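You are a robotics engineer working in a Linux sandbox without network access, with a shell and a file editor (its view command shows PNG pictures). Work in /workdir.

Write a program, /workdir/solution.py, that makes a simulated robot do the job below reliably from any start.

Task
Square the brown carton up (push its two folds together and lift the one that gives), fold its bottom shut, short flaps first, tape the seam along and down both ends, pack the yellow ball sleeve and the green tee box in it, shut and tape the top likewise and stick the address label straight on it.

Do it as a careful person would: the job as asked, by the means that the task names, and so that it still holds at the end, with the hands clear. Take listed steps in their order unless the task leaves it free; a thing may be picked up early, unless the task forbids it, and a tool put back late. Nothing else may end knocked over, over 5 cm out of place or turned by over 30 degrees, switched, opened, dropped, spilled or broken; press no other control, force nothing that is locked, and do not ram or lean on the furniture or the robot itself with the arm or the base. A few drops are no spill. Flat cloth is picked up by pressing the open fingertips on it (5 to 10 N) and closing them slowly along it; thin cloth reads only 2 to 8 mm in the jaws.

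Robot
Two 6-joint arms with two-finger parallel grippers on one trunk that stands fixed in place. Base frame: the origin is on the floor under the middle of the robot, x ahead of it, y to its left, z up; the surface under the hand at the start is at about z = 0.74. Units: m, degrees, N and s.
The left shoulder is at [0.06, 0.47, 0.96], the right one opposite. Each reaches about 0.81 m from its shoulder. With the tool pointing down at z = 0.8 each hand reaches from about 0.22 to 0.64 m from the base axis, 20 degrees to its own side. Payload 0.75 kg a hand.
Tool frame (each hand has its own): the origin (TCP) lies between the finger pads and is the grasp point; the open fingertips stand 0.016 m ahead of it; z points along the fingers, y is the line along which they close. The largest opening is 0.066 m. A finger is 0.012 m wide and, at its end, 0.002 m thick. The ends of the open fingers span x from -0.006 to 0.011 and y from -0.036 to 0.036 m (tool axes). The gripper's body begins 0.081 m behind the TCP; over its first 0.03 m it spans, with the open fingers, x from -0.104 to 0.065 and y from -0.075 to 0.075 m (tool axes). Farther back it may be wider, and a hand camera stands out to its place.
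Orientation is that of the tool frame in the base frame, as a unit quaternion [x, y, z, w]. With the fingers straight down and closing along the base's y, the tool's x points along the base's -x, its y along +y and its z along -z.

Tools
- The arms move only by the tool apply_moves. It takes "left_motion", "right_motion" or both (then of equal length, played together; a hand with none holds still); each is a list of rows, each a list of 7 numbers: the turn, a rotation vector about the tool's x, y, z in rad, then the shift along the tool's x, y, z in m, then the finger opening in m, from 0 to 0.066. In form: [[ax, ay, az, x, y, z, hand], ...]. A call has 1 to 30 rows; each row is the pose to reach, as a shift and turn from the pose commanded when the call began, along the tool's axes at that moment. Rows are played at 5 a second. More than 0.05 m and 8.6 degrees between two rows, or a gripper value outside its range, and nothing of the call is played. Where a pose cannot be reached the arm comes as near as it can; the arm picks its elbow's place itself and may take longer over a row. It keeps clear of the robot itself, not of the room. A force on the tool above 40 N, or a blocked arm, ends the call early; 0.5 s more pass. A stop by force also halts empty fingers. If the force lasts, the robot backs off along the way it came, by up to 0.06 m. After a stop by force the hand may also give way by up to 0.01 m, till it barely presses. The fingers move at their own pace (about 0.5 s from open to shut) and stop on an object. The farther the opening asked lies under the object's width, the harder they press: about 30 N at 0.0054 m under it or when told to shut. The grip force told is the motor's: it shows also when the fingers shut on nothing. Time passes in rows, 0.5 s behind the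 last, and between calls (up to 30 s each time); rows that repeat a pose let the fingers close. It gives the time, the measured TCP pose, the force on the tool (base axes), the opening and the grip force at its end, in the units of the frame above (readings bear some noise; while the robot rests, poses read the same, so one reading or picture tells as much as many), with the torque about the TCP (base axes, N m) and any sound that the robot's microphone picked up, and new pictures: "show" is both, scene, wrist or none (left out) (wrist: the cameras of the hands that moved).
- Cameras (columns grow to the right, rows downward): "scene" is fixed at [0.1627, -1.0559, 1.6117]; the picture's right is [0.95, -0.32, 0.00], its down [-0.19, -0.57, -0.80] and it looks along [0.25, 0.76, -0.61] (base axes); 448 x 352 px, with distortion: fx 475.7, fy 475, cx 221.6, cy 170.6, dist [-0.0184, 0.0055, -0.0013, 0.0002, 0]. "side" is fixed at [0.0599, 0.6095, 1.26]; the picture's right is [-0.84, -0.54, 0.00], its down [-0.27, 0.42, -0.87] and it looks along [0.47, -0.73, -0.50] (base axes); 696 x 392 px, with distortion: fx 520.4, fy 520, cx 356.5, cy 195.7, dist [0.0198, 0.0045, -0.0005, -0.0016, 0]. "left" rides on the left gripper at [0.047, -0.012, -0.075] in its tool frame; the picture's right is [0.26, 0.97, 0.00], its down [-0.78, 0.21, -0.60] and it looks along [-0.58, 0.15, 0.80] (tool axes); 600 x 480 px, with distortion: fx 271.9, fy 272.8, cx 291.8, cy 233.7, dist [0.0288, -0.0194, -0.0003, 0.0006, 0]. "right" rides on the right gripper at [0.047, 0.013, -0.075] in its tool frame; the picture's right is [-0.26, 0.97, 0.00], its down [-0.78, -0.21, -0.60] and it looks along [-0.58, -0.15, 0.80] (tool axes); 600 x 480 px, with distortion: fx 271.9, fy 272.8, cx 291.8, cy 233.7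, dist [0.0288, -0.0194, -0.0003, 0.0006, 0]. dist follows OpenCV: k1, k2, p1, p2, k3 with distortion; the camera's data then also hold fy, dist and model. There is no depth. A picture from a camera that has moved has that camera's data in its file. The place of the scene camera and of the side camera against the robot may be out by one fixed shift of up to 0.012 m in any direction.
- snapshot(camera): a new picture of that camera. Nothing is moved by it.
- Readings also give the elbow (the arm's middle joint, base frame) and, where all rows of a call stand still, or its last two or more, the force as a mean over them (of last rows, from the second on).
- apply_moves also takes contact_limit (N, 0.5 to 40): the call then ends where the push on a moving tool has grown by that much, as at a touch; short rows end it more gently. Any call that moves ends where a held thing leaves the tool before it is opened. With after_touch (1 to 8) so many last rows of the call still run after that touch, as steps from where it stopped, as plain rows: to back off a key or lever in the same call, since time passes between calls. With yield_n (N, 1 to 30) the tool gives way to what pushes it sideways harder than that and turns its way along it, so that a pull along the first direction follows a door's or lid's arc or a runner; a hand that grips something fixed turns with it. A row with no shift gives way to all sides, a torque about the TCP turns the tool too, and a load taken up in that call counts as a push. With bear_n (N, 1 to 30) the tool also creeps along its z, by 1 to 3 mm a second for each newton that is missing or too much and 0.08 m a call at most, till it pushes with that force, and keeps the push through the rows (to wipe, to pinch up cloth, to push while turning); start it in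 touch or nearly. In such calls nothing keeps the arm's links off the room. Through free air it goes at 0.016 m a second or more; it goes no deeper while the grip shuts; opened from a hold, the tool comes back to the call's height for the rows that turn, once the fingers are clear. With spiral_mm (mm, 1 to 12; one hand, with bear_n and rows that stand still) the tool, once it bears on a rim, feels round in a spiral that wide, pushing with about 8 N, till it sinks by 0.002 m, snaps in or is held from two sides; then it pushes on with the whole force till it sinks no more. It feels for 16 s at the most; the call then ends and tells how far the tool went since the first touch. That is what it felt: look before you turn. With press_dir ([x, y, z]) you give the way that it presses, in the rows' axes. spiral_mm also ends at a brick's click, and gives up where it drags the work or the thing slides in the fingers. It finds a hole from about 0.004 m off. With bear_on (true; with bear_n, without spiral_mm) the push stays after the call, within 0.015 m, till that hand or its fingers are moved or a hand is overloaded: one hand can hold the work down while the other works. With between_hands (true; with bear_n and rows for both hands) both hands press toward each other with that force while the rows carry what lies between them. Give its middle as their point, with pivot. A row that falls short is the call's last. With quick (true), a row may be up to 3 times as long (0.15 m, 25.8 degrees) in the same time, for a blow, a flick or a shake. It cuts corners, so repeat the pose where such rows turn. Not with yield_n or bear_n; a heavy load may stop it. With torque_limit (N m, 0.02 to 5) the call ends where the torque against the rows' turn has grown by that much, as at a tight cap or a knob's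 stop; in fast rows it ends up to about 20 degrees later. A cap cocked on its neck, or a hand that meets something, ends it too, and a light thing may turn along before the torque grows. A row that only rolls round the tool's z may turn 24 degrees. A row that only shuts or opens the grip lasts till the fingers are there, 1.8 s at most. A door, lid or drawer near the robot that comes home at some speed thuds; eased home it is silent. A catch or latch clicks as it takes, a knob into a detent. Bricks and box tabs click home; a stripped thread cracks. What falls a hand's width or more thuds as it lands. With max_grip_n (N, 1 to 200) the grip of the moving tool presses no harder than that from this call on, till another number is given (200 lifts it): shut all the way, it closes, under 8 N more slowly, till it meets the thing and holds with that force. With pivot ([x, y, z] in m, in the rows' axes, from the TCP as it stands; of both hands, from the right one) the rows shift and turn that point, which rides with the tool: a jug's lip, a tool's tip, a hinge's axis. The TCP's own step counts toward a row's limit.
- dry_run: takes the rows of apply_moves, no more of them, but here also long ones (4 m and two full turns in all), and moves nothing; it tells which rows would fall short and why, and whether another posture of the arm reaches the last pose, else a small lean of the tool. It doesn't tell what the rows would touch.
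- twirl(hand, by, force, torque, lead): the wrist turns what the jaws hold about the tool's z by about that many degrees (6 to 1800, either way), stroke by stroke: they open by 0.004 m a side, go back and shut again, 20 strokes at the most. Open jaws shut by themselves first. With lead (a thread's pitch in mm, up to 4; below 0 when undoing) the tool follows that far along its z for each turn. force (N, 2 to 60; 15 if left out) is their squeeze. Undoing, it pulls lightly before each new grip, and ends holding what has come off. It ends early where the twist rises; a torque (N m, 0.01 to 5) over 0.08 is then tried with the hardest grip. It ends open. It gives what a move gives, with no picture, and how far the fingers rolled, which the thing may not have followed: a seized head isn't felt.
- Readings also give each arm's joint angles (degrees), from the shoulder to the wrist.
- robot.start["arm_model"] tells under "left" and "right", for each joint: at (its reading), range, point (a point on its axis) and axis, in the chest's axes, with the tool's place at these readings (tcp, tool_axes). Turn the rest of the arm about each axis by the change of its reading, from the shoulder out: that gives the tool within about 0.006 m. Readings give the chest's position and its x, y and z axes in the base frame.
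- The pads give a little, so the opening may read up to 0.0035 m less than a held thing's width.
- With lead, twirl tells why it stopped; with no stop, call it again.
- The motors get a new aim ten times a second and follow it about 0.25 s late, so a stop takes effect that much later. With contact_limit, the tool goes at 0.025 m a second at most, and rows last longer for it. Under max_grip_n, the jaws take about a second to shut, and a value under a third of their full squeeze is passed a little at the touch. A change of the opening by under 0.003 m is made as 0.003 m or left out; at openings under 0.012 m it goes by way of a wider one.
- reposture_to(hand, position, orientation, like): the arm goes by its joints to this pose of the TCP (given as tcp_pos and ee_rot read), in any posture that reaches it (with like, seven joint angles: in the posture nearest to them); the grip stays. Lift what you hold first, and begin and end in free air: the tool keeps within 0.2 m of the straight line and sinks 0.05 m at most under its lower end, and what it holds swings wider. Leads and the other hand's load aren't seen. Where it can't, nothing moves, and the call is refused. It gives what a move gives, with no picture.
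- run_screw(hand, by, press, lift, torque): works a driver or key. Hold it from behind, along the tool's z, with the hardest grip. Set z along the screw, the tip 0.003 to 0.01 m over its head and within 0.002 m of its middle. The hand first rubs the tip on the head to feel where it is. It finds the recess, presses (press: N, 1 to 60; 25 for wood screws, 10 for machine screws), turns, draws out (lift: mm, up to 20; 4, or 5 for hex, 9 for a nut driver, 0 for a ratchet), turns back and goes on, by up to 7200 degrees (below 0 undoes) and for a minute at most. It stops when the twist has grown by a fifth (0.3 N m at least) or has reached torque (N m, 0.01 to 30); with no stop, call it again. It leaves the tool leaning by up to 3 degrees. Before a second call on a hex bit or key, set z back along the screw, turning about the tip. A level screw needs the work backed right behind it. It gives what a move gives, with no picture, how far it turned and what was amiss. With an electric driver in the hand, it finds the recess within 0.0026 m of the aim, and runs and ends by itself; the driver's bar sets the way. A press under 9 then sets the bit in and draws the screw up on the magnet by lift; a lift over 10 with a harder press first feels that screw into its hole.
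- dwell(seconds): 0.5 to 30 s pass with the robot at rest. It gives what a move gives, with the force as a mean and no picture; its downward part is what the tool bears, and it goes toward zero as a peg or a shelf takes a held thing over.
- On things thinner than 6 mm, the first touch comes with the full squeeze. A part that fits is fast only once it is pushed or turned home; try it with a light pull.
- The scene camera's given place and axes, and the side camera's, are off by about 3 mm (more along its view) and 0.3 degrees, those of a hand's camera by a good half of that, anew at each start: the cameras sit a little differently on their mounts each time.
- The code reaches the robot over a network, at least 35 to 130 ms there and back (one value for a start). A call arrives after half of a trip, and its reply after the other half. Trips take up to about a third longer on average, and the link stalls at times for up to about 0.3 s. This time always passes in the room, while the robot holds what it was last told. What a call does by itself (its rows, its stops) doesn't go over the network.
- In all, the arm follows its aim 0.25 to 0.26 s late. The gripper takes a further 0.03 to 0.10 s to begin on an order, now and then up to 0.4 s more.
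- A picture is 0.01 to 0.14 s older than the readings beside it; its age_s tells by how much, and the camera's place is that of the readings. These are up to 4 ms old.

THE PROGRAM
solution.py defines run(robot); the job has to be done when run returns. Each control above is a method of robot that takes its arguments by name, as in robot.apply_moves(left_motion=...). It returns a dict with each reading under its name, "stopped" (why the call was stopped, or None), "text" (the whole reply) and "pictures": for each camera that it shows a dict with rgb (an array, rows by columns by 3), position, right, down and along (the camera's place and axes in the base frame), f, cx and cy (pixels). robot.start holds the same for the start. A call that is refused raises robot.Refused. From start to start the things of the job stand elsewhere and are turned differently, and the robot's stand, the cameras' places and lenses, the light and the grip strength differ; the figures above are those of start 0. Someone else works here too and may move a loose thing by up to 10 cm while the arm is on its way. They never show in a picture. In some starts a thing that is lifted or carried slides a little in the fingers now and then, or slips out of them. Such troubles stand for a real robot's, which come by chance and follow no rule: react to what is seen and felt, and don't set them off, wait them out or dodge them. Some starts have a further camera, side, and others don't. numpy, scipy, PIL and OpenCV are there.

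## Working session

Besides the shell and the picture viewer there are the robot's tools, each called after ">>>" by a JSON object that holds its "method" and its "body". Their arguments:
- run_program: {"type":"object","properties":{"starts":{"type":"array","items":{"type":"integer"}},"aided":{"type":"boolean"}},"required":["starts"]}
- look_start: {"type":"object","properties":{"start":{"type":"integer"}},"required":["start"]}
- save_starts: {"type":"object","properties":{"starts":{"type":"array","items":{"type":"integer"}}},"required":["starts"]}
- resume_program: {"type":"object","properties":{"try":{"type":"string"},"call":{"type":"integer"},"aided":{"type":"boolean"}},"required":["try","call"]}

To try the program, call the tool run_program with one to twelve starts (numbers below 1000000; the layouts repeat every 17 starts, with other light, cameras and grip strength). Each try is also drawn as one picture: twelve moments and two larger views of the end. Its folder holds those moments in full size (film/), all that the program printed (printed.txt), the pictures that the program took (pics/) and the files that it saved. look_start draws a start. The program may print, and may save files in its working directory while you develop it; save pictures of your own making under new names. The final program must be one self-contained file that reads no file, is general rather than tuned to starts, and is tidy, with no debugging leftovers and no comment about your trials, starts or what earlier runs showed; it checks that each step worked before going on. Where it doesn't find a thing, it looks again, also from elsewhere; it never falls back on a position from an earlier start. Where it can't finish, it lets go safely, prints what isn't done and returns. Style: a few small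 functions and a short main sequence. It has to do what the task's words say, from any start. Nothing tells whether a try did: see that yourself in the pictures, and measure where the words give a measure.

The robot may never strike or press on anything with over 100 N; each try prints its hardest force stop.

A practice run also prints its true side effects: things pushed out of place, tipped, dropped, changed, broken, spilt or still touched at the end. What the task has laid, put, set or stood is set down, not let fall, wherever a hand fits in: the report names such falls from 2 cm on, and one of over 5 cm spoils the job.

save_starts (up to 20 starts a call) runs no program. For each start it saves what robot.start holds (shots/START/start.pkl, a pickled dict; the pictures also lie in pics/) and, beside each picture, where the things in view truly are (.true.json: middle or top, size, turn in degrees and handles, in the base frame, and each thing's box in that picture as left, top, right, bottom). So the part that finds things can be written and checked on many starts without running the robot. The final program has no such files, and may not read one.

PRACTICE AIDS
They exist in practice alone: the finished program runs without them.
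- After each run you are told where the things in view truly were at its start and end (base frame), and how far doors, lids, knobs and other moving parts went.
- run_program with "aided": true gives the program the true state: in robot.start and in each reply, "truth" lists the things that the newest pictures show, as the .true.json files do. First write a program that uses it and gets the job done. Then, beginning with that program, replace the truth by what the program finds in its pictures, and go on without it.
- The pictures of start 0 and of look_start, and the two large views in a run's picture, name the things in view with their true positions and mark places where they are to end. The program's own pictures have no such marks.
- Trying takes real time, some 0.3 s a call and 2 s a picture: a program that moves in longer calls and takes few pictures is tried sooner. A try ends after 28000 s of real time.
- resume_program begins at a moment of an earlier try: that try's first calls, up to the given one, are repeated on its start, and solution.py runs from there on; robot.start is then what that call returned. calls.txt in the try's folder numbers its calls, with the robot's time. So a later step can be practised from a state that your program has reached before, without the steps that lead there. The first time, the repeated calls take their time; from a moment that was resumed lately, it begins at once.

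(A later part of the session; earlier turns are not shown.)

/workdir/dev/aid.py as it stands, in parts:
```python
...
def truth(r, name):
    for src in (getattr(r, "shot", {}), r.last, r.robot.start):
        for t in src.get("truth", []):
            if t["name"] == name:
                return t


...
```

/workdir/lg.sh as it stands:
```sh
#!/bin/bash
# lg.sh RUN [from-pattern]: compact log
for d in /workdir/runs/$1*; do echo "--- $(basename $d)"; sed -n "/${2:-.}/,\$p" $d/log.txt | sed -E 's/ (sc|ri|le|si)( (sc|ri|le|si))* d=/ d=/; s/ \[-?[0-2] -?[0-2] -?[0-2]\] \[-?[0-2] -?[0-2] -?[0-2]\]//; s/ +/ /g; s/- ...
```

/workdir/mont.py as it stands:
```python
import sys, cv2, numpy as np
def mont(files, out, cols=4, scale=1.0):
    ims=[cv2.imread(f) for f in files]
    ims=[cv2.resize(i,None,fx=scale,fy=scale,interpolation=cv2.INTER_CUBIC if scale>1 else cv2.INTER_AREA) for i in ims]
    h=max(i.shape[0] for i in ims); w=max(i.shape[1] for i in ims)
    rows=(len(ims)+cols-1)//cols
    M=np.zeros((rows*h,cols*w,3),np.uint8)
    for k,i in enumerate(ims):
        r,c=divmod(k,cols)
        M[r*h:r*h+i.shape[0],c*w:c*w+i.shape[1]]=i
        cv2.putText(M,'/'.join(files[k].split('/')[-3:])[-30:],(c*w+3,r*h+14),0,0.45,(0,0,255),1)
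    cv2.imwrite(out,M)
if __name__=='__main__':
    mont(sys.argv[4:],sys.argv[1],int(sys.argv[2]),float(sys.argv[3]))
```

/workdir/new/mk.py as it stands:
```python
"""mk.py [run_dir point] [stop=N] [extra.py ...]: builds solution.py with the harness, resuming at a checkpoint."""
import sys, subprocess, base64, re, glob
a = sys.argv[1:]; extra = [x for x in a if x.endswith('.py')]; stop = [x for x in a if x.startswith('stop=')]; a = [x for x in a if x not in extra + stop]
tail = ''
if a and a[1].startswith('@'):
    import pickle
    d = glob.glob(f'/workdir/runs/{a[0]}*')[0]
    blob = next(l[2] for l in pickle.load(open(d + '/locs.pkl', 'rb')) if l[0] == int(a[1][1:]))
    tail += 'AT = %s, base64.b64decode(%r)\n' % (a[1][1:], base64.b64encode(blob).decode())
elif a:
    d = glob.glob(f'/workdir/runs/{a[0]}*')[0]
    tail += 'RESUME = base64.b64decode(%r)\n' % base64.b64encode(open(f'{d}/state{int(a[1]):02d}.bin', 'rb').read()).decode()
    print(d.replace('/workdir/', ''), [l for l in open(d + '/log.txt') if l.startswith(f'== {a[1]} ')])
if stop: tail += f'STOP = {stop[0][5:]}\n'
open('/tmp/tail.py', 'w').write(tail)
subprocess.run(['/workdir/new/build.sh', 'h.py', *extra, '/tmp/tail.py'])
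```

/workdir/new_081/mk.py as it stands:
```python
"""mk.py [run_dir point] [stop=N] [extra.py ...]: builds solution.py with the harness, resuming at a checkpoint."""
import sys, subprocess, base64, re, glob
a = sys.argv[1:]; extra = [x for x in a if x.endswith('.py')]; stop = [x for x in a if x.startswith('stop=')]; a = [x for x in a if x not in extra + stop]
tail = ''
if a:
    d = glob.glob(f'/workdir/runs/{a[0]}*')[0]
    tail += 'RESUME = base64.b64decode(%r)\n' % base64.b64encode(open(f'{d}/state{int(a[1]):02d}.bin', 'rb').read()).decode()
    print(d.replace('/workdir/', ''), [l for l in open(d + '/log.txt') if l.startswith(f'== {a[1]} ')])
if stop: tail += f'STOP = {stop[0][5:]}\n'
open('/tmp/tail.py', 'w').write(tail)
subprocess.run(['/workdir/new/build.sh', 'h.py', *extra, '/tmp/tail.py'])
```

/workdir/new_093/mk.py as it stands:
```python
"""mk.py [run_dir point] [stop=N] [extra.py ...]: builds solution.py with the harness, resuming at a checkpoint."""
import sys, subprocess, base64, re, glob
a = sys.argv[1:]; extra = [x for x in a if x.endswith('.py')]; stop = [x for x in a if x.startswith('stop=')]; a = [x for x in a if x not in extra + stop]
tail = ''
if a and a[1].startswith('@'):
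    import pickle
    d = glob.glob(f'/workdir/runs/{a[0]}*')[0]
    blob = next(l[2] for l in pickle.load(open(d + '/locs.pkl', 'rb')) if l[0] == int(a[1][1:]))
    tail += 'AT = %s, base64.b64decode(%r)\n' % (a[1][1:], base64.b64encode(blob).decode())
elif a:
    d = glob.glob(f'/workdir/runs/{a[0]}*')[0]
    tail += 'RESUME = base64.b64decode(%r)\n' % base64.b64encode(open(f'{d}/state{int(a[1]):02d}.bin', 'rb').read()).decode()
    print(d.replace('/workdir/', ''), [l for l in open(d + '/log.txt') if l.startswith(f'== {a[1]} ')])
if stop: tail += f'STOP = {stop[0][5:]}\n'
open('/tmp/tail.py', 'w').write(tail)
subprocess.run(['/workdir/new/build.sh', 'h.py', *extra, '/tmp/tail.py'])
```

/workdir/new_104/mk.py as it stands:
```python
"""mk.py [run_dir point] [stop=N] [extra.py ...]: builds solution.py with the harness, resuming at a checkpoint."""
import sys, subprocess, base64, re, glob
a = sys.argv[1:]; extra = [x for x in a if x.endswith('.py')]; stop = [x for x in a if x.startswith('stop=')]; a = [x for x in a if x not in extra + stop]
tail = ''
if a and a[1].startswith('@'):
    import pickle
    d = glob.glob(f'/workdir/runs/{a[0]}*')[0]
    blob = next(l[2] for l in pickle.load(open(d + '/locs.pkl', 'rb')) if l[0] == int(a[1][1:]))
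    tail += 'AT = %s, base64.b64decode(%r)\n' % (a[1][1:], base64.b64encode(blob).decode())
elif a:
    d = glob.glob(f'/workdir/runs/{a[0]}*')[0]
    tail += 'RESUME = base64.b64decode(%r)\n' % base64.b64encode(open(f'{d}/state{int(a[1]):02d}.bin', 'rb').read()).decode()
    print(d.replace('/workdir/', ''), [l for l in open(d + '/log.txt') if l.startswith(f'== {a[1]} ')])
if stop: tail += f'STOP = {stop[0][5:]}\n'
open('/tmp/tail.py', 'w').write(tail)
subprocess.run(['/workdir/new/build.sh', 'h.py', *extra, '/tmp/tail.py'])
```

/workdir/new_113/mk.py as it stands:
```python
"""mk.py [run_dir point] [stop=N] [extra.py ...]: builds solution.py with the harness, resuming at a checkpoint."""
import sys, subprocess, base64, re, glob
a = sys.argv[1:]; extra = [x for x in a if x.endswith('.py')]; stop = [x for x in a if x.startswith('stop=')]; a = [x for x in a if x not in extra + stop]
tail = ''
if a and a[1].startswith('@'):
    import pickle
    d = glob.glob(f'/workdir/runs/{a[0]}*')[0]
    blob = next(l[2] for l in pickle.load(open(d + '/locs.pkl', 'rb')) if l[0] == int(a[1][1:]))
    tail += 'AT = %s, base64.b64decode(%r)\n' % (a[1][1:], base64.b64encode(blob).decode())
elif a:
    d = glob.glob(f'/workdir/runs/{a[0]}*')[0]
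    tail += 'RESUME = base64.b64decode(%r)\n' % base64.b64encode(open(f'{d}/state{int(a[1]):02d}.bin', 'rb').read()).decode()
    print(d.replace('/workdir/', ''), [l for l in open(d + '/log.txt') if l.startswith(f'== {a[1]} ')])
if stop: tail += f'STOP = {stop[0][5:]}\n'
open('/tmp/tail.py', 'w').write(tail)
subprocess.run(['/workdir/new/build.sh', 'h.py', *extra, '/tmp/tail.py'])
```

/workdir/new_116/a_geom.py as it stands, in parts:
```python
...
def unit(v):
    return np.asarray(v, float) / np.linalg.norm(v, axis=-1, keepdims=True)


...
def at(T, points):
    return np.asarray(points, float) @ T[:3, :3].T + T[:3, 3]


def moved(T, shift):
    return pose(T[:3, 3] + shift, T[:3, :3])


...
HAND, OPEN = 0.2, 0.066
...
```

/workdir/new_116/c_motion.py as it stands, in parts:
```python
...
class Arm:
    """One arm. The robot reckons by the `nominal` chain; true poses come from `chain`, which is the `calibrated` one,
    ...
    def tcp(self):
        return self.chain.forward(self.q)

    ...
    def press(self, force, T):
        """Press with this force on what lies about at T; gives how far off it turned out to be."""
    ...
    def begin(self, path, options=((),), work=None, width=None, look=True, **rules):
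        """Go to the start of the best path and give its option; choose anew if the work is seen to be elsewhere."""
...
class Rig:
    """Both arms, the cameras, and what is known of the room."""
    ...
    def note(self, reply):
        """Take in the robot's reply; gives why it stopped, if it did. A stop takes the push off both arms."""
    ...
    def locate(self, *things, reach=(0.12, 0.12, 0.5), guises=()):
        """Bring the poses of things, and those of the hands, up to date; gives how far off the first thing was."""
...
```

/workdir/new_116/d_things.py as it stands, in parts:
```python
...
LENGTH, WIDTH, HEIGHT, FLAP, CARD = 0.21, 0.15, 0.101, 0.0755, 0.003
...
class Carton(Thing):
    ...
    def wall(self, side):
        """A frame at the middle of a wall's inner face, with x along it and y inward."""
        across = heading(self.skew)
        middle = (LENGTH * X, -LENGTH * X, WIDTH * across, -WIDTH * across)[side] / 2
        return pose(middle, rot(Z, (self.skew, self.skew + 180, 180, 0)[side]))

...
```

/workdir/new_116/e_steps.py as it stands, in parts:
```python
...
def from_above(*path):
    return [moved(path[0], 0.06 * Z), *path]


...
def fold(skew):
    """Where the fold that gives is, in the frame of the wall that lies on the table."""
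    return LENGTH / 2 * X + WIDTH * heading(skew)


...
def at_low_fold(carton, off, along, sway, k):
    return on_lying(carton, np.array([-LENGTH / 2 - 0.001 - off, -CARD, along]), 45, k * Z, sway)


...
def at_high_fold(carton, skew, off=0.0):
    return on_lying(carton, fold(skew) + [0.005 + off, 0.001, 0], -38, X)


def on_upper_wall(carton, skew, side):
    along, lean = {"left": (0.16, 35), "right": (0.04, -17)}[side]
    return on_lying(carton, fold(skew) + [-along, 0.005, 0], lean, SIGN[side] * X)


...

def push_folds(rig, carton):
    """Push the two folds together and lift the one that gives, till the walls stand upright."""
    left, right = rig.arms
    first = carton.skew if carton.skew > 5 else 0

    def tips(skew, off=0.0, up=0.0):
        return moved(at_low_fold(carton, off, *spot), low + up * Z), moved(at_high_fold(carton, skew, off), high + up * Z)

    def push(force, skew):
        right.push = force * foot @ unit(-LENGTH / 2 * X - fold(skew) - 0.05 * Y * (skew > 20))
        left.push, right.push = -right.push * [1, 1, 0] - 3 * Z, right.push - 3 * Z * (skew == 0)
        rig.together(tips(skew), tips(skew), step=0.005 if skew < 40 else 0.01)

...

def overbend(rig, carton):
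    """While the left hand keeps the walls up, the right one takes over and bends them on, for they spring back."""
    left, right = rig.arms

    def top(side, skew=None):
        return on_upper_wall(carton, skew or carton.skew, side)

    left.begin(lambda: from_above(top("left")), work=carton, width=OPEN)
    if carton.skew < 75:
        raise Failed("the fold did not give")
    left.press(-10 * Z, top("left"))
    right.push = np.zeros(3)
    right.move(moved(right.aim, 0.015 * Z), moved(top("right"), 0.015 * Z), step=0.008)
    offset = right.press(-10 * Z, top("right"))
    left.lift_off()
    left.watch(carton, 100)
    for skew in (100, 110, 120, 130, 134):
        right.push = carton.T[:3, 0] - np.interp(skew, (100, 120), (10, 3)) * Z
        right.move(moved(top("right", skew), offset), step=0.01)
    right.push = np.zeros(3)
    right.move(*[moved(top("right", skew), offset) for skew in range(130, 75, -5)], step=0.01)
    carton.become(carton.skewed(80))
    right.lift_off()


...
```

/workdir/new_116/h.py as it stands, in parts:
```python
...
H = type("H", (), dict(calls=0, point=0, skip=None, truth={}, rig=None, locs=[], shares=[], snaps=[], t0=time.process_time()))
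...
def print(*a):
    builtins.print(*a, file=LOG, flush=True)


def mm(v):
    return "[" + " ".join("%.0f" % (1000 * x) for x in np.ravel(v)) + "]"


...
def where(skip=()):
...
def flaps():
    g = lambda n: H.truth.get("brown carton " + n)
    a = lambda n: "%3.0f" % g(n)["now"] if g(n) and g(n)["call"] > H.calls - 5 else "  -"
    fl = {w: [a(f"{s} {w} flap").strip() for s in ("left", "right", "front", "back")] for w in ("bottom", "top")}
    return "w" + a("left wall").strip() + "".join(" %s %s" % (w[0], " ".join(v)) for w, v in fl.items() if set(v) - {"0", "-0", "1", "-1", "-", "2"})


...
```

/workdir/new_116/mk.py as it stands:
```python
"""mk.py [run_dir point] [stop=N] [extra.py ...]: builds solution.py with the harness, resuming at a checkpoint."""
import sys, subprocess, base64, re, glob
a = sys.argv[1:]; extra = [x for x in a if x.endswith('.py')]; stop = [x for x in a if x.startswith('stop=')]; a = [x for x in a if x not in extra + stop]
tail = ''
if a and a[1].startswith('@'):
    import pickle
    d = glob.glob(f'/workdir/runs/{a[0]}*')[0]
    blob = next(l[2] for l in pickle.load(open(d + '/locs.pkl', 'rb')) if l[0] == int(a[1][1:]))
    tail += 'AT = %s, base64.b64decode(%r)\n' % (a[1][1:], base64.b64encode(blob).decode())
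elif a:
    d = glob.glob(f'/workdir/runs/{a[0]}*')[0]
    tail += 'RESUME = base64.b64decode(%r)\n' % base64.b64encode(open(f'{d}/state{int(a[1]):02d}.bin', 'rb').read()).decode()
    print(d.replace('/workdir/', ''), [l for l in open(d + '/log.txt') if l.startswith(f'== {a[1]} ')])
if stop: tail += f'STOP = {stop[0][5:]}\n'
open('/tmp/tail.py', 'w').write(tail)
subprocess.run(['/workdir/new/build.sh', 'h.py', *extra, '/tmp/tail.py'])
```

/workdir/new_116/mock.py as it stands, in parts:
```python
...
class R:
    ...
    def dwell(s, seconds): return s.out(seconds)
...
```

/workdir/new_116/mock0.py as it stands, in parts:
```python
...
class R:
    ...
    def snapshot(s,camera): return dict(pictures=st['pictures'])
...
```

```bash
cd /workdir; P=runs/117_start101/pics; Q=runs/117_start100/pics; python3 mont.py v/a.png 3 0.8 $P/782_scene.png $P/783_right.png $P/785_side.png $Q/251_scene.png $Q/252_right.png $Q/254_side.png $Q/279_scene.png $Q/280_right.png $Q/282_side.png
```

```text
(no output)
```

View /workdir/v/a.png

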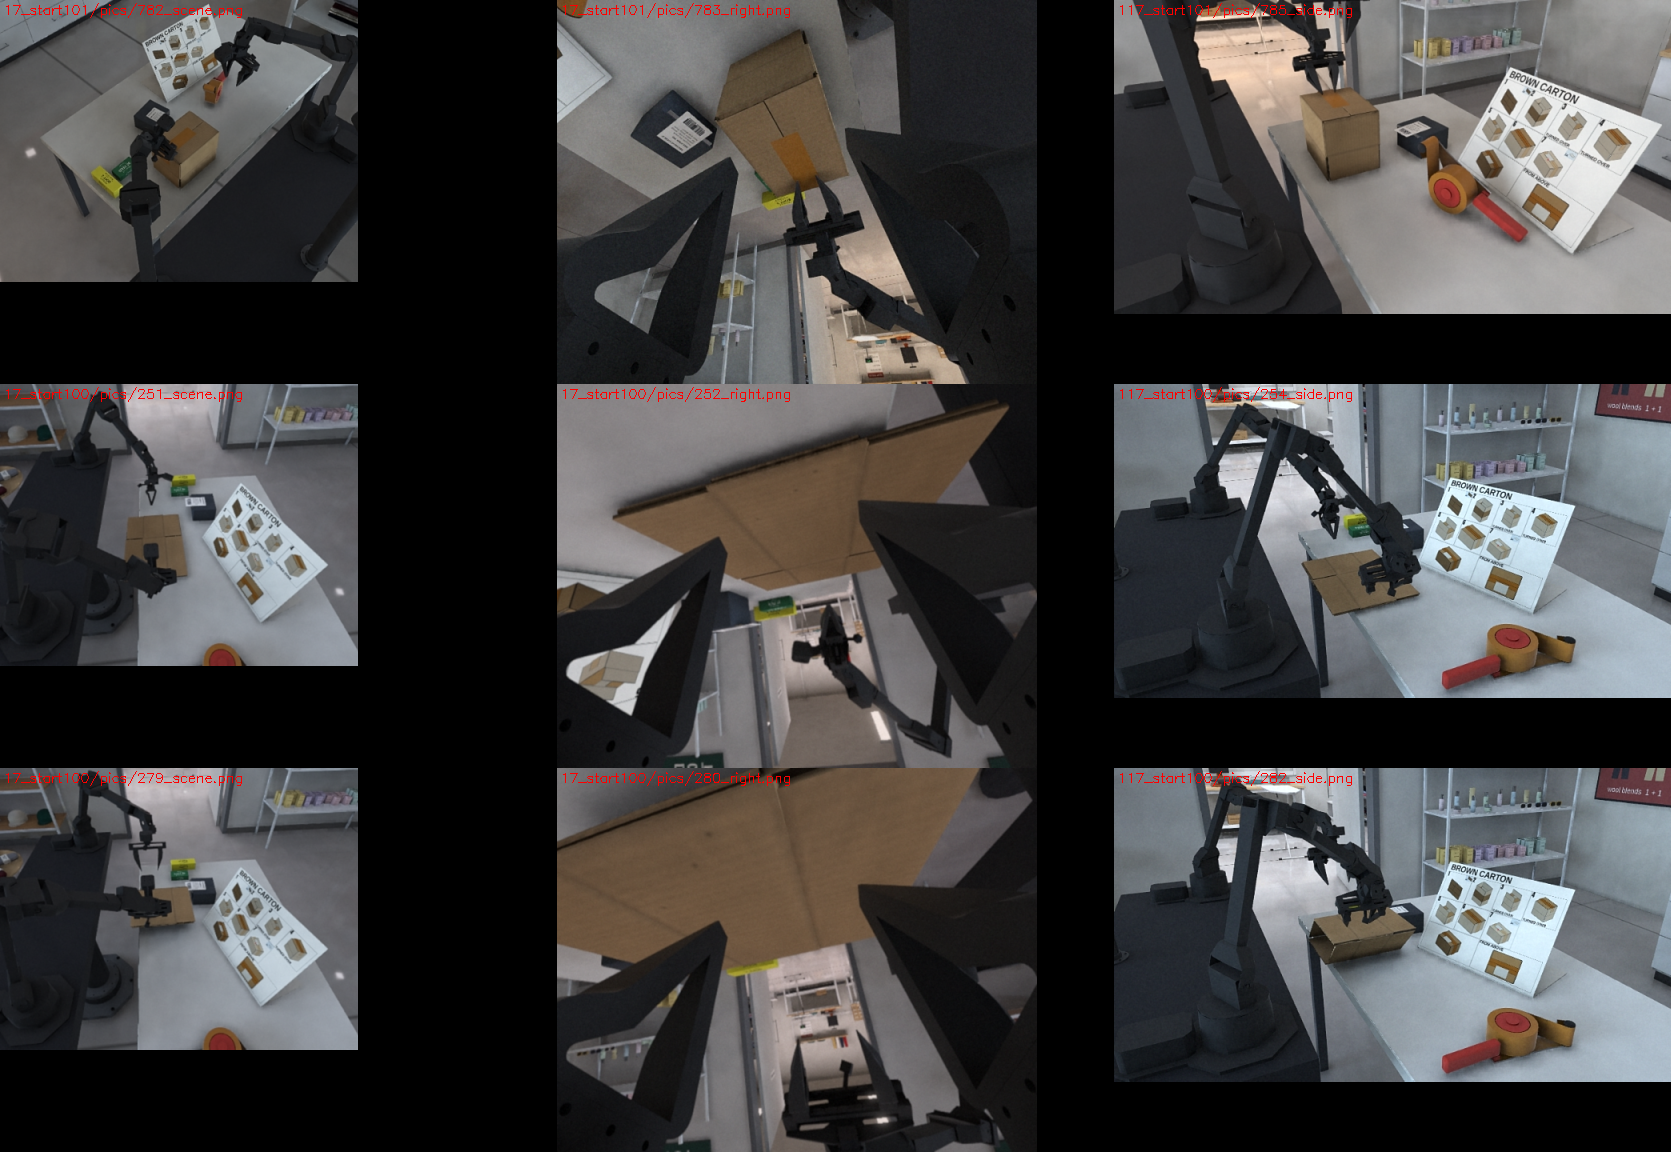

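```bash
cd /workdir; for d in runs/117_* runs/114_* runs/104_* runs/093_*; do echo -n "$(basename $d): "; grep -E "see square/push_folds|(see|LOST) square/overbend|see square carton" $d/log.txt | tail -n +2 | sed -E 's/.*(see|LOST) square\/?([a-z_]*).* (\[[-0-9 ]+\] -?[0-9]+) sk.* (w[-0-9]+).*/\2 \3 \4/; s/push_folds/P/; s/overbend/O/' | cut -c1-40| tr '\n' '|'; echo; done; sed -n '/^def plan_label/,/^def turning_room/p' new/e_steps.py
```

```text
117_start100: P [424 -122] 89 w2|  #255 LOST square/O carton [0.33, 0.26,|P [374 -97] 88 w36|P [372 -101] 92 w36|P [371 -104] 92 w36|
117_start101: P [405 -97] 102 w2|O [391 -28] 103 w94| [393 -54] 102 w77|
117_start77: P [396 -101] 103 w2|O [381 -37] 102 w98|  #250 see square/O carton 0.95 sc ri le| [386 -60] 102 w80|
117_start83: P [425 -126] 90 w2|O [429 -58] 92 w95|O [429 -57] 92 w95| [429 -81] 92 w79|
117_start89: P [403 -95] 90 w2|O [406 -27] 90 w95|O [406 -28] 91 w95| [406 -49] 91 w79|
117_start90: P [365 -222] 101 w2|O [350 -156] 101 w94| [347 -195] 96 w81|
117_start94: P [399 -108] 103 w2|O [382 -44] 102 w97|O [382 -44] 102 w97| [386 -65] 103 w81|
117_start97: P [401 -93] 89 w2|O [406 -26] 89 w96|O [406 -27] 89 w96| [405 -49] 89 w80|
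114_start68: P [361 -119] 93 w2|O [359 -53] 94 w93| [361 -73] 94 w78|
114_start70: P [422 -94] 90 w2|O [424 -28] 90 w96|O [423 -28] 90 w96| [423 -51] 90 w80|
114_start71: P [424 -98] 99 w2|O [417 -30] 100 w96|O [418 -31] 100 w96| [420 -55] 99 w79|
114_start72: P [403 -94] 90 w2|P [406 -97] 90 w2|P [406 -97] 89 w2|P [405 -95] 89 w2|P [405 -95] 89 w2|P [407 -100] 89 w2|P [406 -100] 89 w2|P [405 -103] 88 w2|P [404 -103] 88 w2|O [407 -33] 88 w94| [406 -56] 88 w79|
114_start74: P [363 -198] 91 w2|O [361 -130] 91 w93| [360 -153] 91 w78|
114_start77: P [404 -97] 109 w2|O [382 -32] 109 w95| [388 -52] 109 w80|
114_start82: P [402 -93] 79 w2|O [433 -24] 73 w91|O [433 -24] 73 w91| [409 -53] 71 w80|
114_start83: P [428 -125] 90 w2|O [433 -57] 91 w96|O [434 -57] 91 w96| [433 -81] 91 w80|
104_start54: P [447 -98] 116 w2|P [446 -101] 116 w2|P [446 -102] 115 w2|  #300 LOST square/O carton [0.33, 0.1, |P [447 -104] 116 w2|P [447 -104] 115 w2|P [445 -106] 115 w2|P [445 -106] 115 w2|P [442 -107] 115 w2|P [442 -107] 115 w2|P [441 -109] 115 w2|P [441 -108] 115 w2|P [439 -108] 115 w2|P [439 -108] 115 w2|
104_start56: P [371 -231] 96 w2|O [363 -164] 96 w94| [358 -209] 92 w80|
104_start57: P [364 -198] 92 w2|O [364 -128] 91 w93| [363 -149] 91 w79|
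104_start60: P [406 -102] 109 w2|O [384 -36] 109 w96| [388 -61] 109 w80|
104_start61: P [422 -95] 101 w2|O [416 -28] 102 w96|O [416 -28] 101 w96| [421 -51] 102 w79|
104_start65: P [403 -95] 79 w2|O [432 -25] 74 w90|O [433 -26] 74 w90| [407 -56] 73 w80|
104_start67: P [403 -95] 99 w2|O [395 -25] 100 w94| [397 -47] 101 w79|
093_start36: P [405 -148] 81 w2|P [398 -154] 77 w2|P [398 -154] 77 w2|O [414 -90] 78 w94| [408 -111] 78 w79|
093_start43: P [402 -100] 110 w2|P [402 -100] 110 w2|P [402 -100] 110 w2|P [402 -100] 110 w2|P [402 -100] 110 w2|P [402 -100] 110 w2|P [402 -101] 110 w2|P [402 -100] 110 w2|P [402 -100] 110 w2|P [402 -100] 110 w2|P [402 -101] 110 w2|P [403 -100] 110 w2|P [402 -101] 110 w2|
093_start44: P [424 -97] 100 w2|P [424 -96] 101 w2|P [424 -97] 100 w2|P [424 -100] 100 w2|P [424 -101] 100 w2|O [416 -32] 100 w96| [418 -58] 100 w79|
093_start45: P [362 -172] 90 w2|O [367 -106] 90 w96|O [366 -106] 90 w96| [366 -130] 90 w80|
093_start46: P [408 -103] 92 w2|O [412 -33] 93 w95| [414 -54] 93 w80|
093_start48: P [401 -94] 81 w2|P [402 -94] 81 w2|P [401 -95] 81 w2|P [407 -102] 80 w2|P [408 -102] 80 w2|P [408 -102] 80 w2|P [407 -102] 80 w2|P [408 -102] 80 w2|P [407 -102] 80 w2|P [408 -102] 80 w2|P [408 -102] 80 w2|P [408 -102] 80 w2|P [407 -102] 80 w2|
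def plan_label(rig, feeder):
    """The hand and the grip that best serve to peel and to lay the label, and where the carton is out of their way."""
    carton = rig.carton.placed(rig.bench)

    def to_peel(arm, grip, *things):
        with supposing(rig, things=[feeder, rig.gun, *things]):
            return arm.choose(partial(peeling, feeder), [grip], feeder, rig.furniture + rig.boxes(), margin=0.02)[0]

    def to_lay(arm, grip):
        path = [laying(label_place(carton, arm), grip, height) for height in (0.09, 0.005)]
        return arm.choose(lambda: path, work=rig.carton, boxes=rig.furniture + feeder.boxes() + carton.boxes())[0]

    def aside(place):
        return (to_peel(arm, grip, carton.placed(place)) + distance(place, carton.T)
                + lacking(gap(carton.placed(place).boxes(), rig.boxes(rig.carton)), 0.03))

    arm, grip = min([(arm, (-SIGN[arm.side] * sway, k)) for arm in rig.arms for sway in (-10, 0, 10, 20) for k in (1, -1)],
                    key=lambda way: to_peel(*way) + to_lay(*way))
    return arm, grip, min([moved(carton.T, -SIGN[arm.side] * y * Y) for y in np.arange(0, -0.34, -0.02)], key=aside)


def peel(rig, feeder, arm, grip):
    """Take the label by its free end and peel it off; it then droops from the jaws."""
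    arm.begin(partial(peeling, feeder), [grip], feeder, 0.024)
    _, taken, *peeled = peeling(feeder, *grip)
    arm.grasp(taken, 200, -1, 0.003)
    arm.take(Thing("label", WHITE, feeder.bright).placed(feeder.T, floor=None))
    arm.in_hand = arm.in_hand @ pose(PINCHED, rot(Y, 19)) @ pose(-PINCHED)
    arm.move(*peeled, step=0.005)
    return arm.held


def lay(rig, carton, arm, grip):
    """Lower the label on to its place, allowing for how it is seen to hang in the jaws."""
    label = arm.held
    if not label:
        raise Failed("the label is lost")
    arm.begin(lambda: [laying(label_place(carton, arm), grip, height) for height in (0.09, 0.005)], work=carton)
    arm.move(laying(label_place(carton, arm), grip, 0.045))
    with suppress(Failed):
        rig.locate(label, carton, reach=(0.025, 0.025, 0.2))
    place = label_place(carton, arm)
    off = inv(place) @ label.T
    aimed = place @ inv(pose(off[:3, 3] * [1, 1, 0], rot(Z, bearing(off[:, 0]))))
    arm.move(laying(aimed, grip, 0.045), laying(aimed, grip, 0.025, 0.004), laying(aimed, grip, 0.005), step=0.005)
    arm.leave(place, place[2, 3])


def press_on(rig, label, arm):
    """Hold the label's far half down while the other hand lets go, and press it on from end to end."""
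    other, along = arm.other, label.T[:3, 0]

    def pad(x, lean, k):
        return label.T @ tool(np.array([x, 0, 0.003]), tilt(-X, lean), y=k * Y)

    option = arm.begin(lambda *option: from_above(pad(0.03, *option), pad(0, *option)), product((25, 35), (1, -1)), rig.carton,
                       0.028, look=False)
    offset = arm.press(-6 * Z, pad(0.03, *option))
    with suppress(Failed):
        other.move(*[moved(other.aim, 0.004 * Z)] * 2, grip=0.008)
    other.move(moved(other.aim, -0.03 * along), step=0.004, grip=0.008)
    other.shift(0.05 * (Z - along))
    other.watch(rig.carton)
    for x in np.linspace(0.04, -0.04, 7):
        arm.push = np.zeros(3)
        arm.move(moved(arm.aim, 0.006 * Z), moved(pad(x, *option), offset + 0.006 * Z))
        arm.push = -8 * Z
        arm.move(*[moved(pad(x, *option), offset)] * 2)
    arm.lift_off()
    arm.watch(rig.carton)


def label_carton(rig, carton):
    arm, grip, aside = plan_label(rig, rig.feeder)
    attempt(slide, rig, carton, aside, arm.other)
    arm.other.watch(carton)
    label = attempt(peel, rig, rig.feeder, arm, grip)
    attempt(slide, rig, carton, rig.bench, arm.other, arms=[arm.other])
    arm.other.watch(carton)
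    attempt(lay, rig, carton, arm, grip, arms=[arm.other])
    press_on(rig, label, arm.other)
    rig.locate(label, carton)
    if abs(label.T[:3, 0] @ carton.T[:3, 1]) > np.sin(np.radians(8)):
        raise Failed("the label lies askew")


# ---------------------------------------------------------------- where to work

def turning_room(place):
```

```bash
cd /workdir; W=150 ./lg.sh 114_start72 '== 4' | sed -n '/push_folds/,/== 5/p' | grep -v "see square/push\|cost" | head -30; cd new; cat > x1.py <<'EOF'


def patch(rig):
    _t = Rig.together
    def together(rig, *a, **k):
        _t(rig, *a, **k)
        if "push_folds" in where(("push",)) and rig.right.push.any() or rig.carton.skew > 80: show("push")
    def show(what):
        rig.note(rig.robot.dwell(seconds=0.5))
        r = rig.robot.snapshot(camera="scene"); rig.robot.snapshot(camera="side")
        t = H.truth.get("brown carton")
        print("  #%d %s" % (H.calls, what), *[mm(at(a.tcp, 0.016 * Z)) + mm((a.tcp - a.aim)[:3, 3]) + str(np.round(rig.last[a.side + "_wrist_force"])) for a in rig.arms], t and mm(t["centre"]), t and t["yaw"], flaps())
    _r = Arm.repose
    def repose(arm, q):
        _r(arm, q)
        if rig.carton.skew > 80: show("repose")
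    Rig.together, Arm.repose = together, repose
EOF
python3 mk.py 117_start100 4 stop=5 x1.py; cat >> x1.py <<'EOF'
    def ob(rig, carton):
        rig.left.begin(lambda: from_above(on_upper_wall(carton, carton.skew, "left")), work=carton, width=OPEN, look=False); show("end"); raise KeyboardInterrupt
    globals().update(overbend=ob)
EOF
python3 mk.py 117_start100 4 stop=5 x1.py
```

```text
 #216 press l square/push_folds [0 0 0] [-7. 7. 8.]
 #217 press r square/push_folds [0 0 1] [-8. -6. 16.]
 #222 STOP push/together stopped in row 2 (right hand): the force on the tool passed its limit at 40 N (the readings are from after the
Beginning a step anew, as a move ended early (stopped in row 2 (right hand): the force on the tool passed its limit at 40 N (the readings are from aft
 #234 see 0.96 d=3 [405 -97] 90 sk 2 err [6 1 0] 0 w2
 #251 press l square/push_folds [0 0 0] [-8. 8. 12.]
 #252 press r square/push_folds [0 0 1] [-6. -5. 13.]
 #260 STOP push/together stopped in row 4 (left hand): the force on the tool passed its limit at 40 N (the readings are from after the 
Beginning a step anew, as a move ended early (stopped in row 4 (left hand): the force on the tool passed its limit at 40 N (the readings are from afte
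 #271 see 0.96 d=5 [404 -95] 89 sk 2 err [7 1 0] 0 w2
 #288 press l square/push_folds [0 0 0] [-10. 10. 13.]
 #289 press r square/push_folds [0 0 1] [-6. -4. 12.]
 #294 STOP push/together stopped in row 2 (left hand): the force on the tool passed its limit at 40 N (the readings are from after the 
Beginning a step anew, as a move ended early (stopped in row 2 (left hand): the force on the tool passed its limit at 40 N (the readings are from afte
 #306 see 0.96 d=4 [406 -99] 89 sk 2 err [7 1 0] 0 w2
 #323 press l square/push_folds [0 0 0] [-10. 9. 13.]
 #324 press r square/push_folds [0 0 0] [-7. -4. 10.]
 #331 STOP push/together stopped in row 5 (left hand): the force on the tool passed its limit at 40 N (the readings are from after the 
Beginning a step anew, as a move ended early (stopped in row 5 (left hand): the force on the tool passed its limit at 40 N (the readings are from afte
 #342 see 0.95 d=5 [404 -102] 88 sk 2 err [7 2 0] 0 w2
 #359 press l square/push_folds [0 0 1] [-9. 9. 12.]
 #360 press r square/push_folds [0 0 0] [-6. -2. 9.]
 #383 see square/overbend 0.97 d=9 [407 -33] 88 sk 93 err [6 3 0] 0 w94
 #386 press l square/overbend [0 0 3] [-1. 4. 11.]
 #389 press r square/overbend [0 0 2] [ 1. -1. 12.]
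 #403 see square 0.98 d=8 [406 -56] 88 sk 79 err [7 2 0] 0 w79
== 5 stand_up #404 t=544 cpu=99
runs/117_start100 ['== 4 square carton #152 t=228 cpu=68\n']
runs/117_start100 ['== 4 square carton #152 t=228 cpu=68\n']
```

>>> {"method": "resume_program", "body": {"try": "runs/117_start100", "call": 152, "aided": true}}

```text
start 100: the program ran to its end; ended at 360 s after 146 calls; force stops 0; side effects: mail carton right is still touched; picture: runs/118_start100/film.png
truly, at the start (base frame, m): yellow ball sleeve middle [0.484, 0.138, 0.763], turned -47.0 degrees; brown carton inside top [0.483, -0.253, 0.818], turned -68.0 degrees; green tee box middle [0.446, -0.011, 0.755], turned 65.0 degrees; address label middle [0.628, 0.06, 0.815], turned -93.0 degrees; brown carton left bottom flap middle [0.434, -0.24, 0.748], turned to 0.0 degrees (shut 90.0, open 0.0); brown carton front bottom flap middle [0.442, -0.27, 0.742], turned to 0.0 degrees (shut 90.0, open 0.0); brown carton left wall middle [0.512, -0.208, 0.748], turned to 2.0 degrees (shut 90.0, open 0.0); brown carton back bottom flap middle [0.499, -0.408, 0.751], turned to 0.0 degrees (shut 90.0, open 0.0); brown carton left top flap middle [0.591, -0.176, 0.748], turned to 0.0 degrees (shut 90.0, open 0.0); brown carton front top flap middle [0.606, -0.202, 0.742], turned to 0.0 degrees (shut 90.0, open 0.0); brown carton right bottom flap middle [0.514, -0.435, 0.744], turned to -0.0 degrees (shut 90.0, open 0.0); brown carton back wall middle [0.581, -0.375, 0.751], turned to 178.0 degrees (shut 90.0, open 0.0); brown carton right wall middle [0.592, -0.403, 0.744], turned to 2.0 degrees (shut 90.0, open 0.0)
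truly, at the end (base frame, m): brown carton middle [0.424, -0.07, 0.742], turned -90.0 degrees; yellow ball sleeve middle [0.6, 0.307, 0.763], turned 1.0 degrees; green tee box middle [0.57, 0.221, 0.755], turned 179.0 degrees; address label middle [0.628, 0.06, 0.815], turned -93.0 degrees; brown carton right wall middle [0.424, -0.168, 0.818], turned to 96.6 degrees (shut 90.0, open 0.0); brown carton back wall middle [0.424, -0.052, 0.894], turned to 83.4 degrees (shut 90.0, open 0.0); brown carton right bottom flap middle [0.339, -0.168, 0.818], turned to -0.0 degrees (shut 90.0, open 0.0); brown carton right top flap middle [0.509, -0.168, 0.818], turned to -0.0 degrees (shut 90.0, open 0.0); brown carton back bottom flap middle [0.335, -0.052, 0.894], turned to 0.0 degrees (shut 90.0, open 0.0); brown carton back top flap middle [0.513, -0.052, 0.894], turned to 0.0 degrees (shut 90.0, open 0.0); brown carton left wall middle [0.424, 0.046, 0.818], turned to 96.6 degrees (shut 90.0, open 0.0); brown carton left bottom flap middle [0.339, 0.046, 0.818], turned to 0.0 degrees (shut 90.0, open 0.0); brown carton left top flap middle [0.509, 0.046, 0.818], turned to 0.0 degrees (shut 90.0, open 0.0); brown carton front bottom flap middle [0.335, -0.07, 0.742], turned to 0.0 degrees (shut 90.0, open 0.0); brown carton front top flap middle [0.513, -0.07, 0.742], turned to 0.5 degrees (shut 90.0, open 0.0); label feeder middle [0.664, 0.058, 0.777], turned -93.0 degrees
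truly, parts that move: brown carton left bottom flap turns from 90 (shut) to 0 (open) degrees: 0 at the start, 0 to 0 on the way, 0 at the end; brown carton front bottom flap turns from 90 (shut) to 0 (open) degrees: 0 at the start, 0 to 0 on the way, 0 at the end; brown carton left wall turns from 90 (shut) to 0 (open) degrees: 2 at the start, 2 to 99.3 on the way, 96.6 at the end; brown carton back bottom flap turns from 90 (shut) to 0 (open) degrees: 0 at the start, 0 to 0 on the way, 0 at the end; brown carton left top flap turns from 90 (shut) to 0 (open) degrees: 0 at the start, 0 to 0 on the way, 0 at the end; brown carton front top flap turns from 90 (shut) to 0 (open) degrees: 0 at the start, 0 to 0.5 on the way, 0.5 at the end; brown carton right bottom flap turns from 90 (shut) to 0 (open) degrees: -0 at the start, -0 to -0 on the way, -0 at the end; brown carton back wall turns from 90 (shut) to 0 (open) degrees: 178 at the start, 80.7 to 178 on the way, 83.4 at the end
```

```bash
cd /workdir; W=200 ./lg.sh 118 'see square/push_folds'
```

```text
--- 118_start100sed: -e expression #1, char 14: extra characters after command
```

```bash
cd /workdir; W=200 ./lg.sh 118 'push_folds'; grep -c STOP runs/11[47]_*/log.txt | tr '\n' ' '; grep -h "press . square/push_folds" runs/11[47]_*/log.txt | sed -E 's/ +/ /g' | cut -d' ' -f4,6- | paste - - | head -24
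```

```text
--- 118_start100
 #222 see square/push_folds 0.98 d=1 [427 -128] 90 sk 2 err [5 1 0] 0 w2
 l square/push_folds cost 0.08 (0 0 1) [ 33 37 97 72 40 -21]
 #232 see square/push_folds 0.97 d=1 [427 -129] 90 sk 2 err [5 0 0] 0 w2
 r square/push_folds cost 0.16 () [ 2 24 117 53 52 -127]
 #234 press l square/push_folds [0 0 1] [-7. 6. 10.]
 #235 press r square/push_folds [0 0 0] [-7. -3. 11.]
 #241 push [429 49 742][1 -3 1][-5. 4. 8.] [428 -314 745][2 0 1][-3. -2. 6.] [423 -56 742] -90.0 w2
 #245 push [429 49 742][1 -3 2][-5. 25. 9.] [427 -314 745][1 0 0][ -1. -22. 7.] [423 -57 742] -90.0 w2
 #249 push [429 49 742][1 -4 1][-4. 25. 10.] [428 -314 745][1 0 1][ 1. -22. 7.] [423 -57 742] -90.0 w2
 #253 push [429 49 742][1 -4 1][-4. 24. 7.] [425 -314 751][-1 0 -1][ 2. -20. -3.] [424 -57 742] -90.0 w4
 #257 push [430 48 742][2 -4 2][-1. 21. 7.] [425 -311 770][-1 0 0][ 3. -19. -1.] [424 -58 742] -90.0 w11
 #261 push [429 48 742][1 -4 1][ 2. 18. 5.] [425 -304 796][-2 1 0][ 1. -18. 2.] [424 -58 742] -90.0 w22
 #265 push [430 48 742][2 -4 1][1. 8. 4.] [427 -276 843][1 3 2][ 0. -7. 1.] [424 -58 742] -90.0 w42
 #269 push [428 47 741][0 -5 0][-2. 9. 5.] [425 -233 877][-1 6 3][ 0. -5. 2.] [424 -58 742] -90.0 w64
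 #273 push [427 46 740][-1 -6 -1][0. 5. 3.] [421 -195 891][-6 8 2][-2. -3. 1.] [422 -60 743] -91.0 w80
 #277 push [426 47 740][-2 -6 -1][1. 3. 5.] [423 -162 894][-3 7 0][-3. -3. 4.] [422 -60 743] -90.0 w93
 #281 push [427 47 740][-1 -5 -1][ 1. -2. 0.] [424 -160 894][-3 9 3][-1. -2. 9.] [422 -60 743] -90.0 w94
 #287 repose [576 183 936][1 2 -1][ 5. -2. -2.] [425 -162 892][-2 7 1][-1. -1. 7.] [424 -70 742] -90.0 w97
 #291 repose [429 4 960][1 -1 2][-4. 4. -1.] [425 -162 892][-2 7 1][-1. -1. 7.] [424 -70 742] -90.0 w97
 l square/ob cost 0.09 () [ 41 31 69 33 60 -61]
 #294 end [429 4 960][0 -1 2][-4. 3. 0.] [425 -162 892][-2 7 1][-1. 0. 7.] [424 -70 742] -90.0 w97
end w97
runs/114_start68/log.txt:2 runs/114_start70/log.txt:2 runs/114_start71/log.txt:1 runs/114_start72/log.txt:10 runs/114_start74/log.txt:1 runs/114_start77/log.txt:1 runs/114_start82/log.txt:1 runs/114_start83/log.txt:0 runs/117_start100/log.txt:0 runs/117_start101/log.txt:4 runs/117_start77/log.txt:3 runs/117_start83/log.txt:0 runs/117_start89/log.txt:4 runs/117_start90/log.txt:2 runs/117_start94/log.txt:2 runs/117_start97/log.txt:1 l [0 0 0] [-8. 12. 17.]	r [0 0 -1] [-3. -0. 3.]
l [0 0 1] [-9. 7. 12.]	r [0 0 1] [-8. -4. 15.]
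l [0 0 0] [-7. 7. 10.]	r [0 0 2] [-5. -3. 3.]
l [0 0 -0] [-7. 7. 8.]	r [0 0 1] [-8. -6. 16.]
l [0 0 0] [-8. 8. 12.]	r [0 0 1] [-6. -5. 13.]
l [0 0 0] [-10. 10. 13.]	r [0 0 1] [-6. -4. 12.]
l [0 0 0] [-10. 9. 13.]	r [0 0 -0] [-7. -4. 10.]
l [0 0 1] [-9. 9. 12.]	r [0 0 0] [-6. -2. 9.]
l [0 0 3] [ 0. 1. -0.]	r [0 0 0] [-5. -1. 11.]
l [0 0 5] [ 2. -0. -2.]	r [0 0 1] [-6. -1. 9.]
l [0 0 -1] [-8. 4. 8.]	r [0 0 0] [-9. -7. 17.]
l [0 0 1] [-9. 9. 12.]	r [0 0 -0] [-6. -1. 8.]
l [0 0 1] [-7. 8. 12.]	r [0 0 0] [-6. -3. 11.]
l [0 0 2] [-0. -1. -2.]	r [0 0 -0] [-5. -2. 6.]
l [0 0 6] [ 3. -3. -2.]	r [0 0 -0] [-6. -3. 10.]
l [0 0 1] [-8. 9. 12.]	r [0 0 1] [-5. -1. 10.]
l [0 0 0] [-7. 6. 9.]	r [0 0 1] [-5. -3. 12.]
l [0 0 4] [ 1. -2. -1.]	r [0 0 0] [-6. -0. 9.]
l [0 0 6] [0. 0. 0.]	r [0 0 0] [-6. -2. 8.]
l [0 0 0] [-7. 6. 9.]	r [0 0 1] [-11. -6. 18.]
```

```bash
cd /workdir/new; grep -n "^== [45]" ../runs/114_start72/log.txt; sed -i 's/        _t(rig, \*a, \*\*k)/        try: _t(rig, *a, **k)\n        except Failed: show("stop"); raise KeyboardInterrupt/; s/def patch(rig):/def patch(rig):\n    rig.standing_place = moved(rig.bench, -0.04 * Y)/' x1.py; python3 mk.py 114_start72 4 stop=5 x1.py
```

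```text
21:== 4 square carton #149 t=236 cpu=80
83:== 5 stand_up carton #404 t=544 cpu=99
runs/114_start72 ['== 4 square carton #149 t=236 cpu=80\n']
```

>>> {"method": "resume_program", "body": {"try": "runs/114_start72", "call": 149, "aided": true}}

```text
start 72: the program ran to its end; ended at 331 s after 102 calls; force stops 1, the hardest at 40 N; side effects: mail carton is still touched; mail carton right is still touched; picture: runs/119_start72/film.png
truly, at the start (base frame, m): brown carton middle [0.461, -0.156, 0.742], turned -123.0 degrees; yellow ball sleeve middle [0.33, 0.104, 0.763], turned 106.0 degrees; brown carton inside top [0.424, -0.131, 0.818], turned -123.0 degrees; green tee box middle [0.466, 0.112, 0.755], turned 16.0 degrees; address label middle [0.589, 0.095, 0.815], turned -63.0 degrees; brown carton back bottom flap middle [0.305, -0.233, 0.751], turned to 0.0 degrees (shut 90.0, open 0.0); brown carton back wall middle [0.379, -0.281, 0.751], turned to 178.0 degrees (shut 90.0, open 0.0); brown carton front bottom flap middle [0.386, -0.107, 0.742], turned to 0.0 degrees (shut 90.0, open 0.0); brown carton left bottom flap middle [0.406, -0.084, 0.748], turned to 0.0 degrees (shut 90.0, open 0.0); brown carton right bottom flap middle [0.291, -0.26, 0.744], turned to -0.0 degrees (shut 90.0, open 0.0); brown carton left wall middle [0.477, -0.131, 0.748], turned to 2.0 degrees (shut 90.0, open 0.0); brown carton right wall middle [0.362, -0.307, 0.744], turned to 2.0 degrees (shut 90.0, open 0.0); brown carton back top flap middle [0.453, -0.33, 0.751], turned to 0.0 degrees (shut 90.0, open 0.0); brown carton front top flap middle [0.535, -0.204, 0.742], turned to 0.0 degrees (shut 90.0, open 0.0); brown carton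 left top flap middle [0.548, -0.177, 0.748], turned to 0.0 degrees (shut 90.0, open 0.0); brown carton right top flap middle [0.434, -0.353, 0.744], turned to -0.0 degrees (shut 90.0, open 0.0)
truly, at the end (base frame, m): brown carton middle [0.393, -0.019, 0.761], turned -90.0 degrees; yellow ball sleeve middle [0.482, 0.398, 0.763], turned 180.0 degrees; brown carton inside top [0.349, -0.005, 0.836], turned -90.0 degrees; green tee box middle [0.541, 0.311, 0.755], turned -1.0 degrees; address label middle [0.589, 0.095, 0.815], turned -63.0 degrees; brown carton left wall middle [0.393, 0.012, 0.762], turned to 2.0 degrees (shut 90.0, open 0.0); brown carton right wall middle [0.394, -0.195, 0.795], turned to 2.0 degrees (shut 90.0, open 0.0); brown carton back wall middle [0.394, -0.164, 0.796], turned to 178.0 degrees (shut 90.0, open 0.0); brown carton left bottom flap middle [0.308, 0.012, 0.761], turned to 0.4 degrees (shut 90.0, open 0.0); brown carton right top flap middle [0.479, -0.195, 0.795], turned to -0.0 degrees (shut 90.0, open 0.0); brown carton left top flap middle [0.478, 0.012, 0.762], turned to 0.0 degrees (shut 90.0, open 0.0); brown carton right bottom flap middle [0.309, -0.195, 0.795], turned to -0.1 degrees (shut 90.0, open 0.0); brown carton front bottom flap middle [0.305, -0.019, 0.76], turned to -0.0 degrees (shut 90.0, open 0.0); brown carton back top flap middle [0.482, -0.164, 0.796], turned to 0.0 degrees (shut 90.0, open 0.0); brown carton back bottom flap middle [0.305, -0.165, 0.796], turned to 0.5 degrees (shut 90.0, open 0.0); label feeder middle [0.621, 0.111, 0.777], turned -63.0 degrees
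truly, parts that move: brown carton back bottom flap turns from 90 (shut) to 0 (open) degrees: 0 at the start, 0 to 0.5 on the way, 0.5 at the end; brown carton back wall turns from 90 (shut) to 0 (open) degrees: 178 at the start, 178 to 178 on the way, 178 at the end; brown carton front bottom flap turns from 90 (shut) to 0 (open) degrees: 0 at the start, 0 to 0 on the way, -0 at the end; brown carton left bottom flap turns from 90 (shut) to 0 (open) degrees: 0 at the start, 0 to 0.4 on the way, 0.4 at the end; brown carton right bottom flap turns from 90 (shut) to 0 (open) degrees: -0 at the start, -0.1 to -0 on the way, -0.1 at the end; brown carton left wall turns from 90 (shut) to 0 (open) degrees: 2 at the start, 2 to 2 on the way, 2 at the end; brown carton right wall turns from 90 (shut) to 0 (open) degrees: 2 at the start, 2 to 2 on the way, 2 at the end; brown carton back top flap turns from 90 (shut) to 0 (open) degrees: 0 at the start, 0 to 0 on the way, 0 at the end
```

```bash
cd /workdir; W=200 ./lg.sh 119 'push_folds'; grep "STOP push" runs/114_start72/log.txt | head -1; grep -h -A3 "passed its limit" runs/114_start72/printed.txt | head
```

```text
--- 119_start72
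 #206 see square/push_folds 0.98 d=2 [402 -93] 90 sk 2 err [8 1 0] 0 w2
 l square/push_folds cost 0.12 (0 0 1) [ 32 33 107 78 41 -29]
 #214 see square/push_folds 0.98 d=1 [401 -93] 90 sk 2 err [7 1 0] 0 w2
 r square/push_folds cost 0.15 () [ 8 22 122 56 48 -129]
 #216 press l square/push_folds [0 0 1] [-10. 10. 14.]
 #217 press r square/push_folds [0 0 0] [-6. -3. 9.]
 #223 push [401 87 741][-1 0 0][-6. 7. 10.] [402 -279 744][1 0 0][-4. -2. 6.] [394 -19 742] -90.0 w2
 #227 push [398 84 741][-3 -3 0][-3. 20. 6.] [403 -277 745][2 2 1][ -3. -21. 7.] [393 -21 742] -90.0 w2
 #231 push [398 83 742][-3 -4 0][-2. 19. 6.] [402 -276 744][1 3 0][ -2. -20. 6.] [392 -22 744] -90.0 w2
 #235 push [397 83 741][-4 -5 0][-2. 21. 7.] [401 -276 753][0 3 1][ 4. -18. -2.] [392 -22 746] -90.0 w2
 #239 push [397 83 741][-4 -5 0][-4. 21. 7.] [400 -275 772][-1 2 1][ 4. -17. -2.] [391 -22 751] -90.0 w2
 #243 push [398 83 741][-3 -4 0][-5. 23. 7.] [400 -271 795][0 -2 -1][ 0. -20. 0.] [392 -21 758] -90.0 w2
 #244 STOP together/together stopped in row 3 (left hand): the force on the tool passed its limit at 40 N (the readings are from after the 
 #247 stop [399 84 741][0 0 0][ 2. 1. 0.] [404 -269 805][0 0 -1][ 0. 0. 2.] [393 -19 761] -90.0 w2
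end w2
  #222 STOP push/together stopped in row 2 (right hand): the force on the tool passed its limit at 40 N (the readings are from after the
```

```bash
cd /workdir/new; cat > x2.py <<'EOF'


def trial(rig, carton, rise, lrise, force):
    left, right = rig.arms
    spot = (0, 0, 1)
    def tips(skew, off=0.0, up=0.0):
        return moved(at_low_fold(carton, off, *spot), low + max(up, lrise) * Z), moved(at_high_fold(carton, skew, off), high + max(up, rise) * Z)
    def push(force, skew):
        right.push = force * foot @ unit(-LENGTH / 2 * X - fold(skew))
        left.push, right.push = -right.push * [1, 1, 0] - 3 * Z * (not lrise), right.push - 3 * Z * (skew == 0) * (not rise)
        rig.together(tips(skew), tips(skew), step=0.005)
    rig.together([moved(at_low_fold(carton, 0.012, *spot), 0.02 * Z), moved(at_high_fold(carton, 0, 0.012), 0.02 * Z)])
    foot, low = (carton.T @ carton.wall(2))[:3, :3], left.press(-4 * Z, at_low_fold(carton, 0.012, *spot))
    high = right.press(-4 * Z, at_high_fold(carton, 0, 0.012))
    z0 = [a.tcp[2, 3] for a in rig.arms]
    left.push = right.push = np.zeros(3)
    rig.together(tips(0, 0.012, 0.002), step=0.01)
    rig.together(tips(0, 0, 0.002), step=0.005)
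    push(0, 0); z1 = [a.tcp[2, 3] for a in rig.arms]
    push(force, 0); push(force, 0); z2 = [a.tcp[2, 3] for a in rig.arms]
    push(force, 3); push(force, 10); push(force, 16)
    rig.note(rig.robot.dwell(seconds=0.5)); rig.robot.snapshot(camera="scene")
    print("  TRIAL", rise, lrise, force, (1000 * np.subtract(z1, z0)).round(1), (1000 * np.subtract(z2, z0)).round(1), flaps())
    push(force / 2, 4); push(0, 1)
    left.push = right.push = np.zeros(3)
    rig.together(tips(0, 0.012, 0.004)); rig.together(tips(0, 0.012, 0.05))
    rig.locate(carton)


def job(rig):
    rig.left.grip, rig.right.grip = 0.0, OPEN
    for rise, lrise, force in [(0, 0, 22), (0.002, 0, 22), (0.001, 0, 22), (0.003, 0, 22), (0.004, 0, 22), (0.002, 0, 22), (0.005, 0, 22), (0.002, 0.001, 22), (0, 0.001, 22), (0.002, 0, 15), (0.003, 0, 15), (0.001, 0, 15)]:
        trial(rig, rig.carton, rise, lrise, force)
EOF
python3 mk.py 119_start72 @214 x2.py
```

```text
(no output)
```

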